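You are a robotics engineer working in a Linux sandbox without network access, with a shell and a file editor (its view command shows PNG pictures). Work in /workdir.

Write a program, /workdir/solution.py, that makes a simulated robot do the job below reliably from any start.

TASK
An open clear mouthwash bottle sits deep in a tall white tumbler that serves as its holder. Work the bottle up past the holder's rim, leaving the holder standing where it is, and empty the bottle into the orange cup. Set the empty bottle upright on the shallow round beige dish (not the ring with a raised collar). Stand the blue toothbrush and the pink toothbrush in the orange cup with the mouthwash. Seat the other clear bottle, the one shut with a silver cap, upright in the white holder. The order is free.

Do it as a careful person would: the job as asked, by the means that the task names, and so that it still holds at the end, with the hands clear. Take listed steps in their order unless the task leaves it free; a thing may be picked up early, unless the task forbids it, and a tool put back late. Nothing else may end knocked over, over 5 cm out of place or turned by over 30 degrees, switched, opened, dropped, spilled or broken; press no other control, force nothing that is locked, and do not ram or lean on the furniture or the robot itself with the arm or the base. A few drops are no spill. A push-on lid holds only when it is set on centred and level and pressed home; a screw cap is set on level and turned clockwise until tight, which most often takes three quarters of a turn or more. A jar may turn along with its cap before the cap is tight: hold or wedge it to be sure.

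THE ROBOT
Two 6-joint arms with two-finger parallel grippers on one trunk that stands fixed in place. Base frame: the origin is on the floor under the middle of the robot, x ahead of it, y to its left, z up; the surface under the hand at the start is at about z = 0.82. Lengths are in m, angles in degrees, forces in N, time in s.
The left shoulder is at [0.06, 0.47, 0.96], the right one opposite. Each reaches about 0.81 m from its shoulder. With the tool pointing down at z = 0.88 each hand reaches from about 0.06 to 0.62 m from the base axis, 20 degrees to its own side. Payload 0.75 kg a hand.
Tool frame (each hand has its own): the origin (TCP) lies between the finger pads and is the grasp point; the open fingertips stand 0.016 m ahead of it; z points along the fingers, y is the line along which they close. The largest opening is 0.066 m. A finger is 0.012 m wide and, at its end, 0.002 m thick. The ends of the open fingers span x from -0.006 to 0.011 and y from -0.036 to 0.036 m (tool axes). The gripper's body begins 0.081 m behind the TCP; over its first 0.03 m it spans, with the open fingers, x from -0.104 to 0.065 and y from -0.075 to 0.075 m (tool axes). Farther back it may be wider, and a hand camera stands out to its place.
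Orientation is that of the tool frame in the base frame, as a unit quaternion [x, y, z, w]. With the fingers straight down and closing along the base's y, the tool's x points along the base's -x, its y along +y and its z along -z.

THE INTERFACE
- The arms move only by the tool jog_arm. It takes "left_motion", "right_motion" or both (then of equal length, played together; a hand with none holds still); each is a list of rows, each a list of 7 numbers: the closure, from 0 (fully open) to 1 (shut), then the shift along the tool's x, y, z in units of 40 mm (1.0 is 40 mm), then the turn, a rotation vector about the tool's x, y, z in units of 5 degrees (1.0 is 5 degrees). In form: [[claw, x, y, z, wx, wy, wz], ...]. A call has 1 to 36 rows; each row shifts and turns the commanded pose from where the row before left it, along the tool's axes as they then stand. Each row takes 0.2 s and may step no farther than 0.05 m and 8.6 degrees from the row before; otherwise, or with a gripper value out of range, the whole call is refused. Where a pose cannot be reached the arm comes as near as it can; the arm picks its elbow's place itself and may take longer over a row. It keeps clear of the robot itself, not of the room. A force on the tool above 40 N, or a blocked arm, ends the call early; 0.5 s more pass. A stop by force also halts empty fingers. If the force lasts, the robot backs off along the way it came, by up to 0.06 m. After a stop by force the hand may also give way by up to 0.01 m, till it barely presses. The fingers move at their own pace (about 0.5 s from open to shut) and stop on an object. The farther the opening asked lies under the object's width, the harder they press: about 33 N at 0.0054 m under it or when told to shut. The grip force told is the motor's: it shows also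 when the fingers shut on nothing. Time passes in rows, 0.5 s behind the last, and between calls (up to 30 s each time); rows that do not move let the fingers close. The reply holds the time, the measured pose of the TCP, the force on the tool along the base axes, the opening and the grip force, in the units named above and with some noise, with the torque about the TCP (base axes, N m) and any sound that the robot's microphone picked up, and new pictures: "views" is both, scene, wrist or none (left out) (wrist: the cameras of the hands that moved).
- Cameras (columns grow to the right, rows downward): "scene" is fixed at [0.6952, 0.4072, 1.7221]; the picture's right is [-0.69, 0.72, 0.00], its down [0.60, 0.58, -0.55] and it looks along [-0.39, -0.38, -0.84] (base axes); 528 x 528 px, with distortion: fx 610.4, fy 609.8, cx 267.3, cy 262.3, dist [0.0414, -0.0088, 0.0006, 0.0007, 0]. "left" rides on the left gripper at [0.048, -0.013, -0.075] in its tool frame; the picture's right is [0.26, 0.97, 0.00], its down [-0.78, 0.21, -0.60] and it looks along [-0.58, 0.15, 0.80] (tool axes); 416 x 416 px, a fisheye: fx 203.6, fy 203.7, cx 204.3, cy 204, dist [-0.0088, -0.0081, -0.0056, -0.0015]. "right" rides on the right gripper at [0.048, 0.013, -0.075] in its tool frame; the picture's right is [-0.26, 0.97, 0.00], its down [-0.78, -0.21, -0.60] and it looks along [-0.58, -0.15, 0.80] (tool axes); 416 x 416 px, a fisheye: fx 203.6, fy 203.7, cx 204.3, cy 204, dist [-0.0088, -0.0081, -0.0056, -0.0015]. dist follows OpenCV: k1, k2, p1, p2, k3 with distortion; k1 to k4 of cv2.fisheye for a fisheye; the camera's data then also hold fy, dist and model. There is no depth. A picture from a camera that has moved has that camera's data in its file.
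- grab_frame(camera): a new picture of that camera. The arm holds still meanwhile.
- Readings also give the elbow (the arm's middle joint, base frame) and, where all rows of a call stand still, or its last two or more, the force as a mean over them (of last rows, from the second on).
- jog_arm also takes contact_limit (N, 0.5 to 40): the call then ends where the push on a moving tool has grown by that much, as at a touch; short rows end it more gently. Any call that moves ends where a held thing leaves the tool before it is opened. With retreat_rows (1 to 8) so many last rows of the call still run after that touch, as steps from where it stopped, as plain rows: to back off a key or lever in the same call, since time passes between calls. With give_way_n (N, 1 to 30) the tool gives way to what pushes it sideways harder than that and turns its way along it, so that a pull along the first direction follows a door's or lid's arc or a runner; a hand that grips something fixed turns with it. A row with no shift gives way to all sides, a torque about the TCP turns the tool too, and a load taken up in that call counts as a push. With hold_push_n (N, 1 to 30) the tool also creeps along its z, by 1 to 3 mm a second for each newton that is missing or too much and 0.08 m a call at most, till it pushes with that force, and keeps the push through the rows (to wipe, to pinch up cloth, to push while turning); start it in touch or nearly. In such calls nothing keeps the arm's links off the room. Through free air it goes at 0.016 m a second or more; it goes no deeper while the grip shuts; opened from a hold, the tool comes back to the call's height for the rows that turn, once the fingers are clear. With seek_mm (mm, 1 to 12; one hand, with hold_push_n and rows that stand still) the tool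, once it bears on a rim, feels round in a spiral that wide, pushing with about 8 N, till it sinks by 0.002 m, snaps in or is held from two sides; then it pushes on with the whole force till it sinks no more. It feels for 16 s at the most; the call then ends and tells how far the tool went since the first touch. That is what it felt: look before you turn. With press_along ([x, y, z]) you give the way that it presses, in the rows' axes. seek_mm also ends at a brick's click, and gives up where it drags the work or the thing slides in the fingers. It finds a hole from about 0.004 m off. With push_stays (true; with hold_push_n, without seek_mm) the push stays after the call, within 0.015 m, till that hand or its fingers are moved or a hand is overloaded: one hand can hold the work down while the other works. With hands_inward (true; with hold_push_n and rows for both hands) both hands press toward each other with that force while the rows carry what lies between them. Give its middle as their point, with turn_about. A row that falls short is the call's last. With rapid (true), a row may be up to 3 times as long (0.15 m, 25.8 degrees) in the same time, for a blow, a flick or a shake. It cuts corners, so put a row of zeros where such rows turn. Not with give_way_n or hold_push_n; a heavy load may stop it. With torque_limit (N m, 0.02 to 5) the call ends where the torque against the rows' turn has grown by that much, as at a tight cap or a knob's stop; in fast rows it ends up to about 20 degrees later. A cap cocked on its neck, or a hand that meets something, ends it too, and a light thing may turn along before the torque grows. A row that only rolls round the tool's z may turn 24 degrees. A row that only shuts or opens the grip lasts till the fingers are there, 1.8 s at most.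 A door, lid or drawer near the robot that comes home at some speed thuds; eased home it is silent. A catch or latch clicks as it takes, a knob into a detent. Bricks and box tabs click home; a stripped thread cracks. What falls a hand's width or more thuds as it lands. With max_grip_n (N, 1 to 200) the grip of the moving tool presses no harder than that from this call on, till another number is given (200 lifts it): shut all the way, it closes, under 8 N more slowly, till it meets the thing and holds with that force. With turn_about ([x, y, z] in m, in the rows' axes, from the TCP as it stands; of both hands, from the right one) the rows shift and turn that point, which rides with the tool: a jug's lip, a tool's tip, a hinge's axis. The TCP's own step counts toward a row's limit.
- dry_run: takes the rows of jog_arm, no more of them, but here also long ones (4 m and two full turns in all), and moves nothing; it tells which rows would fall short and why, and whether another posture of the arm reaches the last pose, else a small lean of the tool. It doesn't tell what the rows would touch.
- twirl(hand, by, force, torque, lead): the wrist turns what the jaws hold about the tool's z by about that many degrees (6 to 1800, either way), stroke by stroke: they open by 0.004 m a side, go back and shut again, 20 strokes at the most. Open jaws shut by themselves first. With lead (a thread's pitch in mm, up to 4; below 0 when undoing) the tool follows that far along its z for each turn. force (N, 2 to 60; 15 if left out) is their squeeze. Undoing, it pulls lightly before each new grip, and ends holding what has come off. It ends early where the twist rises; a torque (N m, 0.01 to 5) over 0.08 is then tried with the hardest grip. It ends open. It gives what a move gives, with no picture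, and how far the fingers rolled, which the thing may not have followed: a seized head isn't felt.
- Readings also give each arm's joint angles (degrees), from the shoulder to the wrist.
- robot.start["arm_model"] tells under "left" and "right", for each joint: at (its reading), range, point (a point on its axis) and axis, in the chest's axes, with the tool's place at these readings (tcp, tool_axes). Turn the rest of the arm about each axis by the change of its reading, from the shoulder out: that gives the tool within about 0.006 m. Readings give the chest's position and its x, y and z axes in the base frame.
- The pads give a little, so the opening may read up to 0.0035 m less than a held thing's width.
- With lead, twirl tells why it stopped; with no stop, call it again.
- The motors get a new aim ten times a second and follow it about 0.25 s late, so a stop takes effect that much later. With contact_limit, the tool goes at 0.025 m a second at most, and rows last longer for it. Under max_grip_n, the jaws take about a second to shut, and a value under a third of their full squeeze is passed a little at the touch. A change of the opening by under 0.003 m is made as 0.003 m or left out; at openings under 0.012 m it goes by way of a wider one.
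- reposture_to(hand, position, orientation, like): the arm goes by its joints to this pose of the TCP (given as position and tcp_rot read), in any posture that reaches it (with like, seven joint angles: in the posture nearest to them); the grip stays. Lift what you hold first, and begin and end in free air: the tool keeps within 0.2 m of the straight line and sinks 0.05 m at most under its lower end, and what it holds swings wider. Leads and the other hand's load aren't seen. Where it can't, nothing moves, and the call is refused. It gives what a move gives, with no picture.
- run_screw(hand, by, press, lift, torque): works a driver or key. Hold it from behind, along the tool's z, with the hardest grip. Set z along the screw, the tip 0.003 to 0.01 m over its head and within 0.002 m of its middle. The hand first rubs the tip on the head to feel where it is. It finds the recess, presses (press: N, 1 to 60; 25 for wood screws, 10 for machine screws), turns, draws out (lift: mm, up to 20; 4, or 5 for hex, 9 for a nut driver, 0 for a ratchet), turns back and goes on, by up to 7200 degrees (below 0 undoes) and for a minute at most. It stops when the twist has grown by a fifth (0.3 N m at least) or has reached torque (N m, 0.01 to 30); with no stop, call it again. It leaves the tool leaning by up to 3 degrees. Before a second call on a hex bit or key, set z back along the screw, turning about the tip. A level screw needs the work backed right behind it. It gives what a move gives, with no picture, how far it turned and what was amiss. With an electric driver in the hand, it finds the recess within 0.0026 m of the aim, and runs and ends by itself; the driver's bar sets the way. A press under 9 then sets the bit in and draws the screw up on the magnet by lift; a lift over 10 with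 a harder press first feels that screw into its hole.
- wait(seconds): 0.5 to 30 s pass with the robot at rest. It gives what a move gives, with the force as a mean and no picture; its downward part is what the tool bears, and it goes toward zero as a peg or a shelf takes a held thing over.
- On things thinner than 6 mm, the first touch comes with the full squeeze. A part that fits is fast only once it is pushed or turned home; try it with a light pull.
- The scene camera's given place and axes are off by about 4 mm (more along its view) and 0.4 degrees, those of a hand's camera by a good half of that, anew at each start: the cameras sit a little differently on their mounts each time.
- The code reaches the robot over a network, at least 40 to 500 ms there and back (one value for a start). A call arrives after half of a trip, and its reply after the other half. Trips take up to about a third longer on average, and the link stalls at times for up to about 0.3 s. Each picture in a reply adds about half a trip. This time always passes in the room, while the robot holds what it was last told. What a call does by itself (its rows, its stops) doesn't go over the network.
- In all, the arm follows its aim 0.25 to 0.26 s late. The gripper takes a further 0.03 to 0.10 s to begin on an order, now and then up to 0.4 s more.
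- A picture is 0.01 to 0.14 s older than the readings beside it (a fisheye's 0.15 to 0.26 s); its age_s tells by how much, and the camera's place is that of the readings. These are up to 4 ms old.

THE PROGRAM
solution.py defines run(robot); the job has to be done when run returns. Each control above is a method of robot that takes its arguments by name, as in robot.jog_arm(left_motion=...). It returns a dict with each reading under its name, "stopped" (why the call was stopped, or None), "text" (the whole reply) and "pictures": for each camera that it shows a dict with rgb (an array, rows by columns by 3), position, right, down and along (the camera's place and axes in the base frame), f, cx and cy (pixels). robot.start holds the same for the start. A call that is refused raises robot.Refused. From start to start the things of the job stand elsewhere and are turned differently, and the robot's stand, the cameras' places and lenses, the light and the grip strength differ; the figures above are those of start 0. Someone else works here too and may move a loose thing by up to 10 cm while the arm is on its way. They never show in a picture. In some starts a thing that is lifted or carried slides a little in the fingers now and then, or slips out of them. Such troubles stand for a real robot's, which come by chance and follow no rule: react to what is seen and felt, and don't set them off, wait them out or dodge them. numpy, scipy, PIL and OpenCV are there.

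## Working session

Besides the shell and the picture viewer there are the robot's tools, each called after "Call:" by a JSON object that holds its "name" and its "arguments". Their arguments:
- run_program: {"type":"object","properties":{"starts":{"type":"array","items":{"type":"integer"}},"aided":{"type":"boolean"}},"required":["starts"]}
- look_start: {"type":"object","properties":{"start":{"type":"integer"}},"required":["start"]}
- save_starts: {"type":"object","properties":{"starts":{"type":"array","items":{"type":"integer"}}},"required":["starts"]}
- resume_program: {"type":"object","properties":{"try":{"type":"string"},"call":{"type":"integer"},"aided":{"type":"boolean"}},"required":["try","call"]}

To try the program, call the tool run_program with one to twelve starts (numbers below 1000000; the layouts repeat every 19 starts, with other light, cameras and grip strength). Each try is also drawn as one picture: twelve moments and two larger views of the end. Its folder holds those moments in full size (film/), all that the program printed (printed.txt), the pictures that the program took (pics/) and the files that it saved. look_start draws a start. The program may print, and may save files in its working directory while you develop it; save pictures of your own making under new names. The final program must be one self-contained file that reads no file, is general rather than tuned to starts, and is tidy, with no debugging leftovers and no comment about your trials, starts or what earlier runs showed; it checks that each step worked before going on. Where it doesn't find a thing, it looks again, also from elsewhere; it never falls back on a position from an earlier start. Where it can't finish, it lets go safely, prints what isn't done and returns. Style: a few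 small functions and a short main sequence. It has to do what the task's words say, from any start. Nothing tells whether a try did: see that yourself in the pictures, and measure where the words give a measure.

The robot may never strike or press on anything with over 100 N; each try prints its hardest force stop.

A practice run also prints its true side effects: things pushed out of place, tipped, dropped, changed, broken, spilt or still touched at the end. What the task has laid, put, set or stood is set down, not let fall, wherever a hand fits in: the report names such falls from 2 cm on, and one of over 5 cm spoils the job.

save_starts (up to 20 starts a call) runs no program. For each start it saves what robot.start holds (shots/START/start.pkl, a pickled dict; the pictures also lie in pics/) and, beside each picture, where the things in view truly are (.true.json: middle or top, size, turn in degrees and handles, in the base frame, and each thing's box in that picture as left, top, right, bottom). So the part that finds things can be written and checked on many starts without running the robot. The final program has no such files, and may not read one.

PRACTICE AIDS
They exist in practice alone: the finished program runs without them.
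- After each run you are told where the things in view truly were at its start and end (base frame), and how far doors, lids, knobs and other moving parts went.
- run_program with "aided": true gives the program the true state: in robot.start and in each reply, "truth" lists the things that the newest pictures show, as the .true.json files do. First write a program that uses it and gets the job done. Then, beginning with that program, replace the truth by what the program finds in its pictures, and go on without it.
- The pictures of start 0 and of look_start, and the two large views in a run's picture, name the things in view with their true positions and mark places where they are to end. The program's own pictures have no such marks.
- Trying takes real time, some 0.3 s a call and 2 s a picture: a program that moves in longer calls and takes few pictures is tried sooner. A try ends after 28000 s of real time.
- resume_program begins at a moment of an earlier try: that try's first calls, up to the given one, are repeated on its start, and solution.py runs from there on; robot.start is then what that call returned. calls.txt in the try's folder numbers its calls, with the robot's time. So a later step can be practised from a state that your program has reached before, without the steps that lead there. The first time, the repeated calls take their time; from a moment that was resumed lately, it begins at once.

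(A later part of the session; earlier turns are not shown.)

Call:
{"name": "run_program", "arguments": {"starts": [55,62,63,68,69], "aided": true}}

```text
start 55: the program ran to its end; ended at 158 s after 92 calls; force stops 0; side effects: none; picture: runs/021_start55/film.png
truly, at the start (base frame, m): mouthwash bottle middle [0.32, -0.12, 0.894], turned 90.0 degrees; bleed cup middle [0.324, 0.061, 0.865], turned 72.0 degrees; soil pipe dust cap middle [0.392, -0.252, 0.828], turned -172.0 degrees; toothbrush middle [0.264, 0.206, 0.825], turned 162.0 degrees; bleed cup top [0.324, 0.061, 0.824], turned 72.0 degrees; toothbrush middle [0.364, 0.206, 0.825], turned 161.0 degrees; face toner bottle middle [0.242, -0.346, 0.881], turned 93.0 degrees; tumbler top [0.32, -0.12, 0.825], turned 90.0 degrees; lid middle [0.242, -0.346, 0.938], turned 93.0 degrees; toothbrush tumbler middle [0.32, -0.12, 0.869], turned 90.0 degrees; sponge middle [0.37, 0.65, 0.836]; sealant pot middle [0.52, 0.43, 0.84], turned 90.0 degrees; damp timber batten middle [0.505, 0.56, 0.832], turned 90.0 degrees; screwdriver switch middle [0.523, -0.211, 0.862], slid to 0.0 (shut 0.0, open 0.014); battery pack middle [0.53, 0.3, 0.851], turned 90.0 degrees; cordless screwdriver middle [0.521, -0.28, 0.837], turned 90.0 degrees
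truly, at the end (base frame, m): mouthwash bottle middle [0.32, -0.12, 0.894], turned 90.0 degrees; bleed cup middle [0.324, 0.057, 0.865], turned 72.0 degrees; soil pipe dust cap middle [0.392, -0.252, 0.828], turned -172.0 degrees; toothbrush middle [0.306, 0.044, 0.888], turned -72.0 degrees; toothbrush middle [0.319, 0.037, 0.891], turned -129.0 degrees; face toner bottle middle [0.242, -0.346, 0.881], turned 93.0 degrees; tumbler top [0.32, -0.12, 0.825], turned 90.0 degrees; lid middle [0.242, -0.346, 0.938], turned 93.0 degrees; lid middle [0.42, -0.39, 0.828], turned 90.0 degrees; sealant pot middle [0.52, 0.43, 0.84], turned 90.0 degrees; detail scrubbing brush middle [0.501, -0.53, 0.827], turned 95.0 degrees; damp timber batten middle [0.505, 0.56, 0.832], turned 90.0 degrees; new tap cartridge middle [0.58, -0.51, 0.848], turned 90.0 degrees; silicone dispenser plunger middle [0.7, 0.66, 1.088], slid to -0.0 (shut 0.0, open 0.016); battery pack middle [0.53, 0.3, 0.851], turned 90.0 degrees; hose clip band middle [0.618, -0.42, 0.847], slid to 0.0 (shut -0.037, open 0.037)
truly, parts that move: screwdriver switch slides from 0 (shut) to 14 (open) mm: 0 at the start, 0 to 0 on the way, 0 at the end; silicone dispenser plunger slides from 0 (shut) to 16 (open) mm: -0 at the start, -0 to -0 on the way, -0 at the end; hose clip band slides from -37 (shut) to 37 (open) mm: 0 at the start, 0 to 0 on the way, 0 at the end; moisture meter switch slides from 0 (shut) to 14 (open) mm: 0 at the start, 0 to 0 on the way, 0 at the end

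start 62: the program ran to its end; ended at 177 s after 94 calls; force stops 0; side effects: none; picture: runs/021_start62/film.png
truly, at the start (base frame, m): mouthwash bottle middle [0.32, -0.07, 0.894], turned 90.0 degrees; bleed cup middle [0.291, 0.108, 0.865], turned 110.0 degrees; soil pipe dust cap middle [0.421, -0.103, 0.828], turned 179.0 degrees; toothbrush middle [0.264, 0.256, 0.825], turned 162.0 degrees; bleed cup top [0.291, 0.108, 0.824], turned 110.0 degrees; toothbrush middle [0.364, 0.256, 0.825], turned 161.0 degrees; face toner bottle middle [0.297, -0.273, 0.881], turned -37.0 degrees; tumbler top [0.32, -0.07, 0.825], turned 90.0 degrees; lid middle [0.297, -0.273, 0.938], turned -37.0 degrees; toothbrush tumbler middle [0.32, -0.07, 0.869], turned 90.0 degrees; screwdriver switch middle [0.523, -0.161, 0.862], slid to 0.0 (shut 0.0, open 0.014); flush valve flapper middle [0.515, 0.027, 0.835], turned 120.0 degrees; cordless screwdriver middle [0.521, -0.23, 0.837], turned 90.0 degrees; toilet floor flange middle [0.535, 0.2, 0.84], turned 90.0 degrees; lid middle [0.42, -0.34, 0.828], turned 90.0 degrees
truly, at the end (base frame, m): mouthwash bottle middle [0.32, -0.07, 0.894], turned 90.0 degrees; bleed cup middle [0.295, 0.109, 0.865], turned 114.0 degrees; soil pipe dust cap middle [0.421, -0.103, 0.828], turned 179.0 degrees; toothbrush middle [0.282, 0.092, 0.888], turned -45.0 degrees; toothbrush middle [0.317, 0.107, 0.889], turned 24.0 degrees; face toner bottle middle [0.297, -0.273, 0.881], turned -37.0 degrees; tumbler top [0.32, -0.07, 0.825], turned 90.0 degrees; lid middle [0.297, -0.273, 0.938], turned -37.0 degrees; detail scrubbing brush middle [0.501, -0.48, 0.827], turned 95.0 degrees; sealant pot middle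 [0.52, 0.48, 0.84], turned 90.0 degrees; battery pack middle [0.53, 0.35, 0.851], turned 90.0 degrees; new tap cartridge middle [0.58, -0.46, 0.848], turned 90.0 degrees; lid middle [0.42, -0.34, 0.828], turned 90.0 degrees; cistern fill nozzle middle [0.56, -0.57, 0.841], turned 90.0 degrees; battery pack middle [0.62, 0.4, 0.851], turned 90.0 degrees; hose clip band middle [0.618, -0.37, 0.847], slid to 0.0 (shut -0.037, open 0.037)
truly, parts that move: screwdriver switch slides from 0 (shut) to 14 (open) mm: 0 at the start, 0 to 0 on the way, 0 at the end; hose clip band slides from -37 (shut) to 37 (open) mm: 0 at the start, 0 to 0 on the way, 0 at the end; moisture meter switch slides from 0 (shut) to 14 (open) mm: 0 at the start, 0 to 0 on the way, 0 at the end; silicone dispenser plunger slides from 0 (shut) to 16 (open) mm: -0 at the start, -0 to -0 on the way, -0 at the end

start 63: the program ran to its end; ended at 171 s after 92 calls; force stops 0; side effects: none; picture: runs/021_start63/film.png
truly, at the start (base frame, m): mouthwash bottle middle [0.37, -0.12, 0.894], turned 90.0 degrees; bleed cup middle [0.42, -0.011, 0.865], turned 24.0 degrees; soil pipe dust cap middle [0.47, -0.22, 0.828], turned 90.0 degrees; toothbrush middle [0.314, 0.207, 0.825], turned 162.0 degrees; toothbrush middle [0.414, 0.207, 0.825], turned 161.0 degrees; face toner bottle middle [0.362, -0.203, 0.881], turned -106.0 degrees; tumbler top [0.37, -0.12, 0.825], turned 90.0 degrees; lid middle [0.362, -0.203, 0.938], turned -106.0 degrees; toothbrush tumbler middle [0.37, -0.12, 0.869], turned 90.0 degrees; screwdriver switch middle [0.573, -0.21, 0.862], slid to 0.0 (shut 0.0, open 0.014)
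truly, at the end (base frame, m): mouthwash bottle middle [0.37, -0.12, 0.894], turned 90.0 degrees; bleed cup middle [0.421, -0.014, 0.865], turned 25.0 degrees; soil pipe dust cap middle [0.47, -0.22, 0.828], turned 90.0 degrees; toothbrush middle [0.411, -0.033, 0.889], turned -61.0 degrees; toothbrush middle [0.424, -0.035, 0.888], turned -13.0 degrees; face toner bottle middle [0.362, -0.203, 0.881], turned -106.0 degrees; tumbler top [0.37, -0.12, 0.825], turned 90.0 degrees; lid middle [0.47, -0.39, 0.828], turned 90.0 degrees; lid middle [0.362, -0.203, 0.938], turned -106.0 degrees; detail scrubbing brush middle [0.551, -0.53, 0.827], turned 95.0 degrees; new tap cartridge middle [0.63, -0.51, 0.848], turned 90.0 degrees; battery pack middle [0.58, 0.3, 0.851], turned 90.0 degrees; hose clip band middle [0.669, -0.42, 0.847], slid to 0.0 (shut -0.037, open 0.037); cistern fill nozzle middle [0.61, -0.62, 0.841], turned 90.0 degrees; battery pack middle [0.67, 0.35, 0.851], turned 90.0 degrees; cordless screwdriver middle [0.571, -0.28, 0.837], turned 90.0 degrees
truly, parts that move: screwdriver switch slides from 0 (shut) to 14 (open) mm: 0 at the start, 0 to 0 on the way, 0 at the end; hose clip band slides from -37 (shut) to 37 (open) mm: 0 at the start, 0 to 0 on the way, 0 at the end; moisture meter switch slides from 0 (shut) to 14 (open) mm: 0 at the start, 0 to 0 on the way, 0 at the end; silicone dispenser plunger slides from 0 (shut) to 16 (open) mm: -0 at the start, -0 to -0 on the way, -0 at the end

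start 68: the program ran to its end; ended at 193 s after 92 calls; force stops 0; side effects: none; picture: runs/021_start68/film.png
truly, at the start (base frame, m): mouthwash bottle middle [0.32, -0.12, 0.894], turned 90.0 degrees; bleed cup middle [0.342, 0.021, 0.865], turned 34.0 degrees; soil pipe dust cap middle [0.306, -0.26, 0.828], turned -4.0 degrees; toothbrush middle [0.264, 0.206, 0.825], turned 162.0 degrees; bleed cup top [0.342, 0.021, 0.824], turned 34.0 degrees; toothbrush middle [0.364, 0.206, 0.825], turned 161.0 degrees; face toner bottle middle [0.348, -0.374, 0.881], turned 152.0 degrees; tumbler top [0.32, -0.12, 0.825], turned 90.0 degrees; toothbrush tumbler middle [0.32, -0.12, 0.869], turned 90.0 degrees; lid middle [0.348, -0.374, 0.938], turned 152.0 degrees; screwdriver switch middle [0.523, -0.211, 0.862], slid to 0.0 (shut 0.0, open 0.014); sponge middle [0.37, 0.65, 0.836]; sealant pot middle [0.52, 0.43, 0.84], turned 90.0 degrees; damp timber batten middle [0.505, 0.56, 0.832], turned 90.0 degrees; cordless screwdriver middle [0.521, -0.28, 0.837], turned 90.0 degrees; lid middle [0.42, -0.39, 0.828], turned 90.0 degrees
truly, at the end (base frame, m): mouthwash bottle middle [0.32, -0.12, 0.894], turned 90.0 degrees; bleed cup middle [0.341, 0.018, 0.865], turned 33.0 degrees; soil pipe dust cap middle [0.306, -0.26, 0.828], turned -4.0 degrees; toothbrush middle [0.326, 0.003, 0.888], turned -72.0 degrees; toothbrush middle [0.338, -0.002, 0.889], turned -76.0 degrees; face toner bottle middle [0.348, -0.374, 0.881], turned 152.0 degrees; tumbler top [0.32, -0.12, 0.825], turned 90.0 degrees; lid middle [0.348, -0.374, 0.938], turned 152.0 degrees; lid middle [0.42, -0.39, 0.828], turned 90.0 degrees; sealant pot middle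 [0.52, 0.43, 0.84], turned 90.0 degrees; detail scrubbing brush middle [0.501, -0.53, 0.827], turned 95.0 degrees; damp timber batten middle [0.505, 0.56, 0.832], turned 90.0 degrees; moisture meter switch middle [0.593, 0.491, 0.854], slid to 0.0 (shut 0.0, open 0.014); new tap cartridge middle [0.58, -0.51, 0.848], turned 90.0 degrees; battery pack middle [0.53, 0.3, 0.851], turned 90.0 degrees; sponge middle [0.37, 0.65, 0.836]
truly, parts that move: screwdriver switch slides from 0 (shut) to 14 (open) mm: 0 at the start, 0 to 0 on the way, 0 at the end; moisture meter switch slides from 0 (shut) to 14 (open) mm: 0 at the start, 0 to 0 on the way, 0 at the end; silicone dispenser plunger slides from 0 (shut) to 16 (open) mm: -0 at the start, -0 to -0 on the way, -0 at the end; hose clip band slides from -37 (shut) to 37 (open) mm: 0 at the start, 0 to 0 on the way, 0 at the end

start 69: the program ran to its end; ended at 357 s after 188 calls; force stops 1, the hardest at 53 N; side effects: none; picture: runs/021_start69/film.png
truly, at the start (base frame, m): mouthwash bottle middle [0.32, -0.02, 0.894], turned 90.0 degrees; bleed cup middle [0.288, 0.083, 0.865], turned -16.0 degrees; soil pipe dust cap middle [0.38, -0.165, 0.828], turned -87.0 degrees; toothbrush middle [0.264, 0.306, 0.825], turned 162.0 degrees; bleed cup top [0.288, 0.083, 0.824], turned -16.0 degrees; toothbrush middle [0.364, 0.306, 0.825], turned 161.0 degrees; face toner bottle middle [0.27, -0.123, 0.881], turned 10.0 degrees; tumbler top [0.32, -0.02, 0.825], turned 90.0 degrees; toothbrush tumbler middle [0.32, -0.02, 0.869], turned 90.0 degrees; detail scrubbing brush middle [0.501, -0.43, 0.827], turned 95.0 degrees; lid middle [0.27, -0.123, 0.938], turned 10.0 degrees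; lid middle [0.42, -0.29, 0.828], turned 90.0 degrees; toilet floor flange middle [0.535, 0.25, 0.84], turned 90.0 degrees; cistern fill nozzle middle [0.56, -0.52, 0.841], turned 90.0 degrees; flush valve flapper middle [0.515, 0.077, 0.835], turned 120.0 degrees; new tap cartridge middle [0.58, -0.41, 0.848], turned 90.0 degrees
truly, at the end (base frame, m): mouthwash bottle middle [0.32, -0.02, 0.894], turned 90.0 degrees; bleed cup middle [0.291, 0.077, 0.865], turned -12.0 degrees; soil pipe dust cap middle [0.38, -0.165, 0.828], turned -87.0 degrees; toothbrush middle [0.279, 0.059, 0.888], turned -41.0 degrees; bleed cup top [0.291, 0.077, 0.824], turned -12.0 degrees; toothbrush middle [0.288, 0.058, 0.892], turned -149.0 degrees; face toner bottle middle [0.27, -0.123, 0.881], turned 10.0 degrees; tumbler top [0.32, -0.02, 0.825], turned 90.0 degrees; battery pack middle [0.53, 0.4, 0.851], turned 90.0 degrees; detail scrubbing brush middle [0.501, -0.43, 0.827], turned 95.0 degrees; cistern fill nozzle middle [0.56, -0.52, 0.841], turned 90.0 degrees; new tap cartridge middle [0.58, -0.41, 0.848], turned 90.0 degrees; battery pack middle [0.62, 0.45, 0.851], turned 90.0 degrees; lid middle [0.42, -0.29, 0.828], turned 90.0 degrees; shower rose middle [0.56, -0.605, 0.84], turned 90.0 degrees; battery pack middle [0.62, 0.35, 0.851], turned 90.0 degrees
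truly, parts that move: hose clip band slides from -37 (shut) to 37 (open) mm: 0 at the start, 0 to 0 on the way, 0 at the end; moisture meter switch slides from 0 (shut) to 14 (open) mm: 0 at the start, 0 to 0 on the way, 0 at the end; screwdriver switch slides from 0 (shut) to 14 (open) mm: 0 at the start, 0 to 0 on the way, 0 at the end
38 Trouble: the blue toothbrush is not where it should be.
89 Trouble: the left arm was stopped: stopped in row 1 (left hand): the force on the tool passed its limit at 53 N (the readings are from after the stop); the commanded pose is now the measured one.
```

```bash
cd /workdir && ls && ls runs | tail -30 && wc -l src/*.py && cat runs/021_start69/notes.txt | head -80
```

```text
__pycache__
ana1.py
bset.pkl
bset.py
build.sh
cal.py
core.py
dev.py
fake.py
fitfinger.py
fitshape.py
geo.py
grip.py
kin.py
lg.py
mont.py
oset.py
p_tour.py
pics
plan0.py
pv.py
replay.py
runs
shots
show.py
slides.py
smoke.py
solution.py
src
src_v1
src_v3
src_v4
sset.pkl
sset.py
start0
t1.py
t10.py
t11.py
t12.py
t13.py
t14.py
t15.py
t16.py
t17.py
t18.py
t19.py
t2.py
t20.py
t21.py
t22.py
t23.py
t24.py
t25.py
t26.py
t27.py
t28.py
t29.py
t3.py
t30.py
t4.py
t40.py
t41.py
t42.py
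t43.py
t44.py
t45.py
t46.py
t47.py
t48.py
t49.py
t5.py
t6.py
t7.py
t8.py
t9.py
tl.py
truth.py
v
vis0.py
016_start51
016_start52
016_start53
016_start54
016_start55
016_start56
016_start57
016_start58
016_start59
016_start60
017_start56
018_start56
019_start58
020_start33
020_start51
020_start54
020_start55
020_start60
020_start61
020_start62
020_start63
020_start64
020_start66
020_start67
020_start68
021_start55
021_start62
021_start63
021_start68
021_start69
  141 src/a_kin.py
  365 src/b_see.py
  177 src/c_arm.py
  180 src/d_plan.py
  374 src/e_job.py
   57 src/z_dev.py
 1294 total
1 release 0.066 [0.1 0.1 0.2]
2 release 0.066 [-0.1  0.   0. ]
29 find cup [292.  86.]
29 find holder [324. -18.]
29 find dish [ 383. -163.]
29 find capped [ 273. -121.]
29 find bottle [324. -18.]
32 brush blue (array([261., 232.]), 90) h0.40
34 brush blue (array([261., 228.]), 90) h0.31
36 brush blue (array([261., 228.]), 90) h0.15
38 brush blue (array([233., 184.]), 102) h0.09
38 Trouble: the blue toothbrush is not where it should be.
39 release 0.066 [-0.4  1.  -2.2]
46 release 0.066 [ 0.1  0.1 -3.6]
73 find cup [292.  85.]
73 find holder [324. -18.]
73 find dish [ 383. -163.]
73 find capped [ 273. -121.]
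73 find bottle [325. -18.]
76 brush blue (array([234., 184.]), 102) h0.39
78 brush blue (array([234., 184.]), 102) h0.31
80 brush blue (array([235., 182.]), 102) h0.15
82 brush blue (array([234., 182.]), 102) h0.09
89 Trouble: the left arm was stopped: stopped in row 1 (left hand): the force on the tool passed its limit at 53 N (the readings are from after the stop); the commanded pose is now the measured one.
90 release 0.0654 [ 0.2 -0.3  0.4]
98 release 0.066 [ 1.3 -0.   1.9]
125 find cup [292.  86.]
125 find holder [324. -18.]
125 find dish [ 383. -163.]
125 find capped [ 273. -120.]
125 find bottle [325. -16.]
128 brush blue (array([234., 185.]), 102) h0.39
130 brush blue (array([234., 184.]), 102) h0.31
132 brush blue (array([234., 182.]), 102) h0.15
134 brush blue (array([234., 182.]), 102) h0.09
142 touch_down 0.0319 [0.  0.6 1. ]
144 grip 0.0081 [-1.6  0.8 -0.5]
147 l cup [-0.6 -2.9 -0.5] s0.98
150 release 0.0232 [-0.2 -0.4 -1.4]
154 l cup [ 2.1 -1.1 -0.9] s1.00
157 brush pink (array([361., 229.]), 90) h0.39
159 brush pink (array([360., 228.]), 90) h0.31
161 brush pink (array([362., 228.]), 90) h0.15
163 brush pink (array([361., 227.]), 90) h0.09
171 touch_down 0.0329 [ 0.7 -0.6  1.5]
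173 grip 0.0081 [-1.1  0.5 -0.5]
176 l cup [-1.4 -2.3 -0.2] s0.98
179 release 0.0232 [-0.  -0.7  0.9]
183 l cup [ 2.2  0.1 -1. ] s0.97
184 release 0.066 [ 0.8 -0.  -1.1]
186 release 0.066 [ 2.2 -0.4 -1. ]
```

```bash
cd /workdir && cat src/e_job.py
```

```text
# ---------------------------------------------------------------- keeping track

# Looks over the table, as (x and y looked at, distance, pitch, swing, roll).
SURVEY = {"right": [((0.24, -0.4), 0.44, 85, 0, 0), ((0.36, -0.3), 0.42, 75, 25, 0),
                    ((0.25, -0.22), 0.44, 85, -15, 0), ((0.37, -0.06), 0.40, 75, 0, -45)],
          "left": [((0.35, 0.22), 0.38, 80, 0, 0), ((0.37, 0.02), 0.38, 75, 0, 45)]}
SLANTED = {"right": [((0.37, -0.08), 0.33, 70, -35, 0), ((0.37, -0.04), 0.32, 55, 20, 40),
                     ((0.36, 0.0), 0.34, 45, -10, -40)],
           "left": [((0.37, 0.0), 0.32, 55, -20, -40), ((0.37, 0.02), 0.32, 65, 35, 0)]}
BRUSH_LOOKS = [((0.35, 0.22), 0.38, 80, 0, 0), ((0.35, 0.24), 0.34, 65, 25, 0), ((0.36, 0.16), 0.38, 75, 0, 45),
               ((0.33, 0.3), 0.36, 70, -20, 0), ((0.37, 0.02), 0.38, 75, 0, 45)]
CUP_LOOKS = [(0.33, 60, 0), (0.33, 65, 35), (0.35, 55, -25, -40)]
FLOOR = {"table": 0.0, "dish": 0.004, "holder": 0.005}
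CALLED = {"cup": "the orange cup", "holder": "the white holder", "dish": "the beige dish",
          "bottle": "the open bottle", "capped": "the capped bottle"}


class Bench:
    """The robot, its errors, and what is known of the things on the table."""

    def __init__(self, robot):
        self.robot = robot
        self.errors = {camera: np.zeros(len(size)) for camera, size in ERROR_SIZE.items()}
        self.right, self.left = Arm(robot, "right", self.errors), Arm(robot, "left", self.errors)
        self.feet, self.stands_on, self.brushes_in_cup = {}, {"bottle": "holder"}, {}
        self.calibrated = self.poured = False

    def foot(self, name):
        if name not in self.feet:
            raise Trouble(f"{CALLED[name]} is not to be seen")
        return self.feet[name]

    def overview(self):
        return View(self.robot.grab_frame(camera="scene"), "scene", self.errors)

    def shows(self, view, name):
        """Measure a thing anew where it was last seen; a faint outline counts only if it hasn't moved."""
        before = self.foot(name)
        found = sight(view, name, before)
        shown = found.support > (FAINT if np.linalg.norm(found.foot - before) < 0.004 else SEEN)
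        if shown:
            self.feet[name] = np.r_[found.foot[:2], before[2]]
        return shown

    def see(self, view, name):
        """Make sure of a thing by a hand's view or else the scene camera; a dazzled camera proves nothing."""
        if not (self.shows(view, name) or self.shows(self.overview(), name) or view.washed_out):
            raise Trouble(f"{CALLED[name]} is not where it should be")

    def stand(self, name, foot):
        """Note where a bottle stands, and on what."""
        place = next((place for place, reach in (("holder", 0.016), ("dish", 0.022))
                      if np.linalg.norm((foot - self.feet[place])[:2]) < reach), "table")
        self.feet[name], self.stands_on[name] = np.r_[foot[:2], TABLE + FLOOR[place]], place

    def obstacles(self, *but):
        return {name: foot for name, foot in self.feet.items() if name not in but}


def look_at(arm, place, *how):
    arm.travel(viewpoint(arm.side, np.r_[place[:2], TABLE + 0.04], *how))
    return arm.look()


def survey(bench, *tours):
    """Pictures of the table from the scene camera and both hands, which end parked."""
    for arm in (bench.left, bench.right):
        arm.travel(PARKED)
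    views = [bench.overview()]
    for arm in (bench.left, bench.right):
        views += [look_at(arm, *look) for tour in tours for look in tour[arm.side]]
        arm.travel(PARKED)
    return views


def find_things(bench, views):
    """Find everything anew. A bottle that doesn't show is taken to be in or on what it stood in or on."""
    bench.feet = {}
    for name in ("cup", "holder", "dish"):
        foot = find(views, name, bench.feet.values())
        if foot is None:
            raise Trouble(f"{CALLED[name]} is not to be seen")
        bench.feet[name] = foot
    for name in ("capped", "bottle"):
        foot = find(views, name, bench.obstacles("holder", "dish").values(), TABLE + 0.002)
        last = bench.stands_on.pop(name, None)
        if foot is not None or last in bench.feet:
            bench.stand(name, bench.feet[last] if foot is None else foot)


def let_go(bench):
    """Bring both hands up empty; what they hold goes back where it was."""
    for arm in (bench.left, bench.right):
        arm.back_off()
        if arm.held:
            arm.put_back()
            arm.back_off()


def look_round(bench):
    let_go(bench)
    views = survey(bench, SURVEY, SLANTED)
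    if not bench.calibrated:
        calibrate(views, bench.errors)
        for arm in (bench.left, bench.right):
            arm.aim = arm.joints
        bench.calibrated = True
    find_things(bench, views)


# ---------------------------------------------------------------- the steps

GRIP_HEIGHT = {"bottle": 0.133, "capped": 0.118}
GRIP_WIDTH = {"bottle": 0.0215, "capped": 0.0265, "body": 0.045, "brush": 0.008}


def look_from(bench, pose, name):
    bench.right.move(pose, step=0.015)
    bench.right.settle(0.004)
    bench.see(bench.right.look(), name)


def take_by_top(bench, name, pitch):
    """Come down on a bottle in stages, measuring it or its holder anew at each, and grip its top."""
    arm, in_holder = bench.right, bench.stands_on[name] == "holder"
    guide, height = ("holder", GRIP_HEIGHT[name] + FLOOR["holder"]) if in_holder else (name, GRIP_HEIGHT[name])
    arm.travel(posture("right", over(bench.foot(guide) + (height + 0.12) * UP, pitch)))
    for above in (0.12, 0.04):
        pose = over(bench.foot(guide) + (height + above) * UP, pitch)
        if not worked(partial(look_from, bench, pose, guide)):  # the cap may mirror the table's colour
            look_from(bench, raised(pose, 0.06), guide)
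    grasp = over(bench.foot(guide) + height * UP, pitch)
    arm.move(raised(grasp, 0.025), grasp, step=0.01)
    arm.settle()
    if not arm.grip(name, GRIP_WIDTH[name]):  # the fingertips may have caught the shoulder
        arm.release(0.3)
        arm.move(raised(grasp, 0.003))
        if not arm.grip(name, GRIP_WIDTH[name]):
            raise Trouble(f"{CALLED[name]} is not in the fingers")
    arm.move(raised(grasp, 0.03), step=0.006)
    if in_holder:
        bench.see(arm.look(), "holder")
    return grasp[0] + grasp[1] @ PINCH


def carry(bench, name, place):
    """Stand a bottle on the dish or in the holder."""
    arm, top = bench.right, GRIP_HEIGHT[name] * UP
    if any(other != name and on == place for other, on in bench.stands_on.items()):
        raise Trouble(f"{CALLED[place]} is not free")
    route = low_route(bench.foot(name), bench.foot(place), bench.obstacles(name))
    pitch = carrying_pitch([*(route + top), bench.foot(name) + top + 0.12 * UP, bench.foot(place) + top + 0.12 * UP])
    pinch = take_by_top(bench, name, pitch)
    route = low_route(pinch - top, bench.foot(place), bench.obstacles(name))
    arm.run_through([over(point, pitch) for point in along([pinch + 0.03 * UP, *(route + top)], 0.014)])
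    look_from(bench, arm.target, place)
    goal = over(bench.foot(place) + top + FLOOR[place] * UP, pitch)
    arm.move(raised(goal, arm.target[0][2] - goal[0][2]))
    arm.touch_down(goal, 0.012)
    arm.release()
    bench.stand(name, bench.foot(place))
    arm.move(raised(arm.target, 0.03), raised(arm.target, 0.12), step=0.014)
    bench.see(arm.look(), name)


def see_bottle(bench):
    """Measure the open bottle where it stands free."""
    bench.left.travel(PARKED)
    bench.right.travel(posture("right", over(bench.foot("bottle") + 0.23 * UP, 60)))
    bench.see(bench.right.look(), "bottle")


def take_from_side(bench):
    """Grip the open bottle round its body and lift it."""
    arm = bench.right
    heading, path = best_side_grasp(bench.foot("bottle"), bench.obstacles("bottle", "dish"))
    _, behind, grasp, lifted = side_grasp(bench.foot("bottle"), heading)
    arm.travel(path[0])
    arm.move(behind)
    arm.settle()
    arm.move(grasp, step=0.01)
    arm.settle()
    if not arm.grip("bottle", GRIP_WIDTH["body"]):
        raise Trouble("the open bottle is not in the fingers")
    arm.move(lifted, step=0.012)


def see_hold(arm, expected, within):
    """How the open bottle sits in the fingers, which has to be about as expected."""
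    view = arm.look()
    hold = expected if view.washed_out else find_hold(view)
    if hold is None or hold.pitch > 22 or np.linalg.norm(in_hand(hold, MOUTH) - in_hand(expected, MOUTH)) > within:
        raise Trouble("the open bottle has slid in the fingers")
    return hold


def tip_over_cup(bench):
    """Pour while the left hand, which looks on from the side, sees the cup in its place."""
    arm, cup, feet = bench.right, bench.foot("cup"), bench.obstacles("bottle", "dish")
    hold = see_hold(arm, SIDE_HOLD, 0.024)
    poses, = cheapest(pours_from(arm.aim, pour_options(feet, hold)), "pour")
    arm.move(poses[0], step=0.015)
    seen = sight(bench.left.look(), "cup", cup)
    if seen.support < SEEN or np.linalg.norm(seen.foot - cup) > 0.012:
        raise Trouble("the orange cup is not where it should be")
    path = joint_path("right", poses, arm.aim)
    try:
        for k, part in enumerate(np.split(path, [16, 30, 42, 52])):
            if k < 3:  # nothing flows yet
                see_hold(arm, hold, 0.012)
            arm.follow(part)
            arm.settle(0.004)
        bench.robot.wait(seconds=3)
    finally:
        back = poses[np.abs(path - arm.aim).sum(axis=1).argmin()::-2]
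        arm.run_through([raised(pose, min(0.003 * k, 0.03)) for k, pose in enumerate(back)])


def leave_on_dish(bench):
    """Set the bottle that is held from the side down on the dish, however it now sits in the fingers."""
    arm = bench.right
    arm.travel(posture("right", over(bench.foot("dish") + [-0.15, 0.02, 0.28], 60)))
    view = arm.look()
    hold, above = (hold, 0.015) if (hold := find_hold(view)) else (SIDE_HOLD, 0.05)
    if not worked(partial(bench.see, view, "dish")):
        find_things(bench, survey(bench, SURVEY))
    bench.stand("bottle", bench.foot("dish"))
    options = side_grasps(bench.foot("bottle"), bench.obstacles("bottle", "dish"), hold)
    heading, path = cheapest(options, "set the bottle down")
    arm.travel(path[-1])
    arm.touch_down(side_grasp(bench.foot("bottle"), heading, hold)[2], above)
    arm.release()
    behind = drawn_back(arm.target, 0.06)
    arm.move(behind, raised(behind, 0.165 - (behind[0][2] - TABLE - 0.095).clip(0)), step=0.013)


def pour(bench):
    """Empty the open bottle into the cup, leave it on the dish and look into the cup."""
    if bench.stands_on.get("bottle") == "holder":
        raise Trouble("the open bottle is still in the holder")
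    see_bottle(bench)
    bench.left.travel(posture("left", (bench.foot("cup") + [0, 0.33, 0.26], facing(-90, 55))))
    take_from_side(bench)
    try:
        tip_over_cup(bench)
    finally:
        if bench.right.held:
            leave_on_dish(bench)
    bench.right.travel(PARKED)
    view = look_at(bench.left, bench.foot("cup"), 0.3, 90)
    bench.see(view, "cup")
    if not holds_liquid(view, bench.foot("cup")):
        raise Trouble("there is no mouthwash in the cup")
    bench.poured = True
    see_bottle(bench)


def brush_grasp(view, colour):
    """The left hand's pose to pinch a lying toothbrush; None if the view shows none."""
    found = find_lying_brush(view, colour)
    return found and posed(found[0], facing(heading_of(-found[1]), BRUSH_PITCH), BRUSH_END)


def locate_brush(arm, colour):
    """The grasp of a toothbrush that two looks agree on, as they do only if it lies on the table."""
    grasps = []
    for grasp in filter(None, (brush_grasp(look_at(arm, *look), colour) for look in BRUSH_LOOKS)):
        if any(np.linalg.norm(grasp[0] - other[0]) < 0.012 for other in grasps):
            return grasp
        grasps.append(grasp)
    return None


def pick_brush(arm, colour, grasp):
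    """Measure a lying toothbrush anew from close by, feel for the table, pinch its handle and lift it."""
    for _ in range(3):
        arm.travel(posture("left", raised(grasp, 0.09)))
        before, grasp = grasp, brush_grasp(arm.look(), colour)
        if grasp is None:
            raise Trouble(f"the {colour} toothbrush is not where it should be")
        if np.linalg.norm(grasp[0] - before[0]) < 0.015:
            break
    arm.move(raised(grasp, 0.03), step=0.012)
    last = brush_grasp(arm.look(), colour)
    if last is None or np.linalg.norm(last[0] - grasp[0]) > 0.015:
        raise Trouble(f"the {colour} toothbrush is not where it should be")
    arm.closure = 0.5
    arm.touch_down(grasp, 0.008, step=0.002)
    arm.move(raised(arm.target, 0.0012))
    if not arm.grip(colour, GRIP_WIDTH["brush"]):
        raise Trouble(f"the {colour} toothbrush is not in the fingers")
    arm.move(raised(grasp, 0.03), raised(grasp, 0.24), step=0.015)


def insert_brush(bench, heading, aside, path):
    """Bring the held toothbrush down to the cup's floor, let it go and draw back."""
    arm = bench.left
    arm.travel(path[0])
    bench.see(arm.look(), "cup")
    _, high, rim, low = brush_insertion(bench.foot("cup"), heading, aside)
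    arm.move(high, rim)
    arm.settle()
    arm.move(low, step=0.01)
    arm.release(0.65)
    arm.move(drawn_back(low, 0.05), step=0.01)
    arm.closure = 0.0
    arm.move(raised(arm.target, 0.13))


def see_brushes(bench, colours):
    """Find the toothbrushes that should stand in the cup, from another side where one hides the other."""
    shafts = {}
    for look in CUP_LOOKS:
        view = look_at(bench.left, bench.foot("cup"), *look)
        bench.see(view, "cup")
        found = {colour: find_standing_brush(view, colour, bench.foot("cup")) for colour in colours}
        shafts = {colour: shaft for colour, shaft in found.items() if shaft is not None} | shafts
        if len(shafts) == len(colours):
            break
    bench.brushes_in_cup = shafts


def stand_brush(bench, colour):
    """Stand a toothbrush in the cup, head up."""
    bench.right.travel(PARKED)
    grasp = locate_brush(bench.left, colour)
    if grasp:
        insertion = best_insertion(bench.obstacles("dish"), bench.brushes_in_cup.values())
        pick_brush(bench.left, colour, grasp)
        insert_brush(bench, *insertion)
    see_brushes(bench, [*bench.brushes_in_cup, colour])
    if colour not in bench.brushes_in_cup:
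        raise Trouble(f"the {colour} toothbrush is not standing in the cup")


def still_to_do(bench):
    """The parts of the job that are not done, each with the step that does it."""
    for name, place, what in (("bottle", "dish", "set the open bottle on the dish"),
                              ("capped", "holder", "seat the capped bottle in the holder")):
        if bench.stands_on.get(name) != place or name in bench.right.dropped:
            yield what, partial(carry, bench, name, place)
    if not bench.poured:
        yield "empty the open bottle into the cup", partial(pour, bench)
    for colour in ("blue", "pink"):
        if colour not in bench.brushes_in_cup:
            yield f"stand the {colour} toothbrush in the cup", partial(stand_brush, bench, colour)


def worked(step):
    try:
        step()
        return True
    except Trouble as trouble:
        print(f"Trouble: {trouble}.")
        return False


def run(robot):
    bench, failures, in_order = Bench(robot), Counter(), False
    for _ in range(30):
        if not in_order and not any(worked(partial(look_round, bench)) for _ in range(3)):
            break
        what, step = next((todo for todo in still_to_do(bench) if failures[todo[0]] < 5), (None, None))
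        if step is None:
            break
        in_order = worked(step)
        failures[what] += not in_order
    worked(partial(let_go, bench))
    for arm in (bench.left, bench.right):
        worked(partial(arm.travel, PARKED))
    for what, _ in still_to_do(bench):
        print(f"Not done: {what}.")
```

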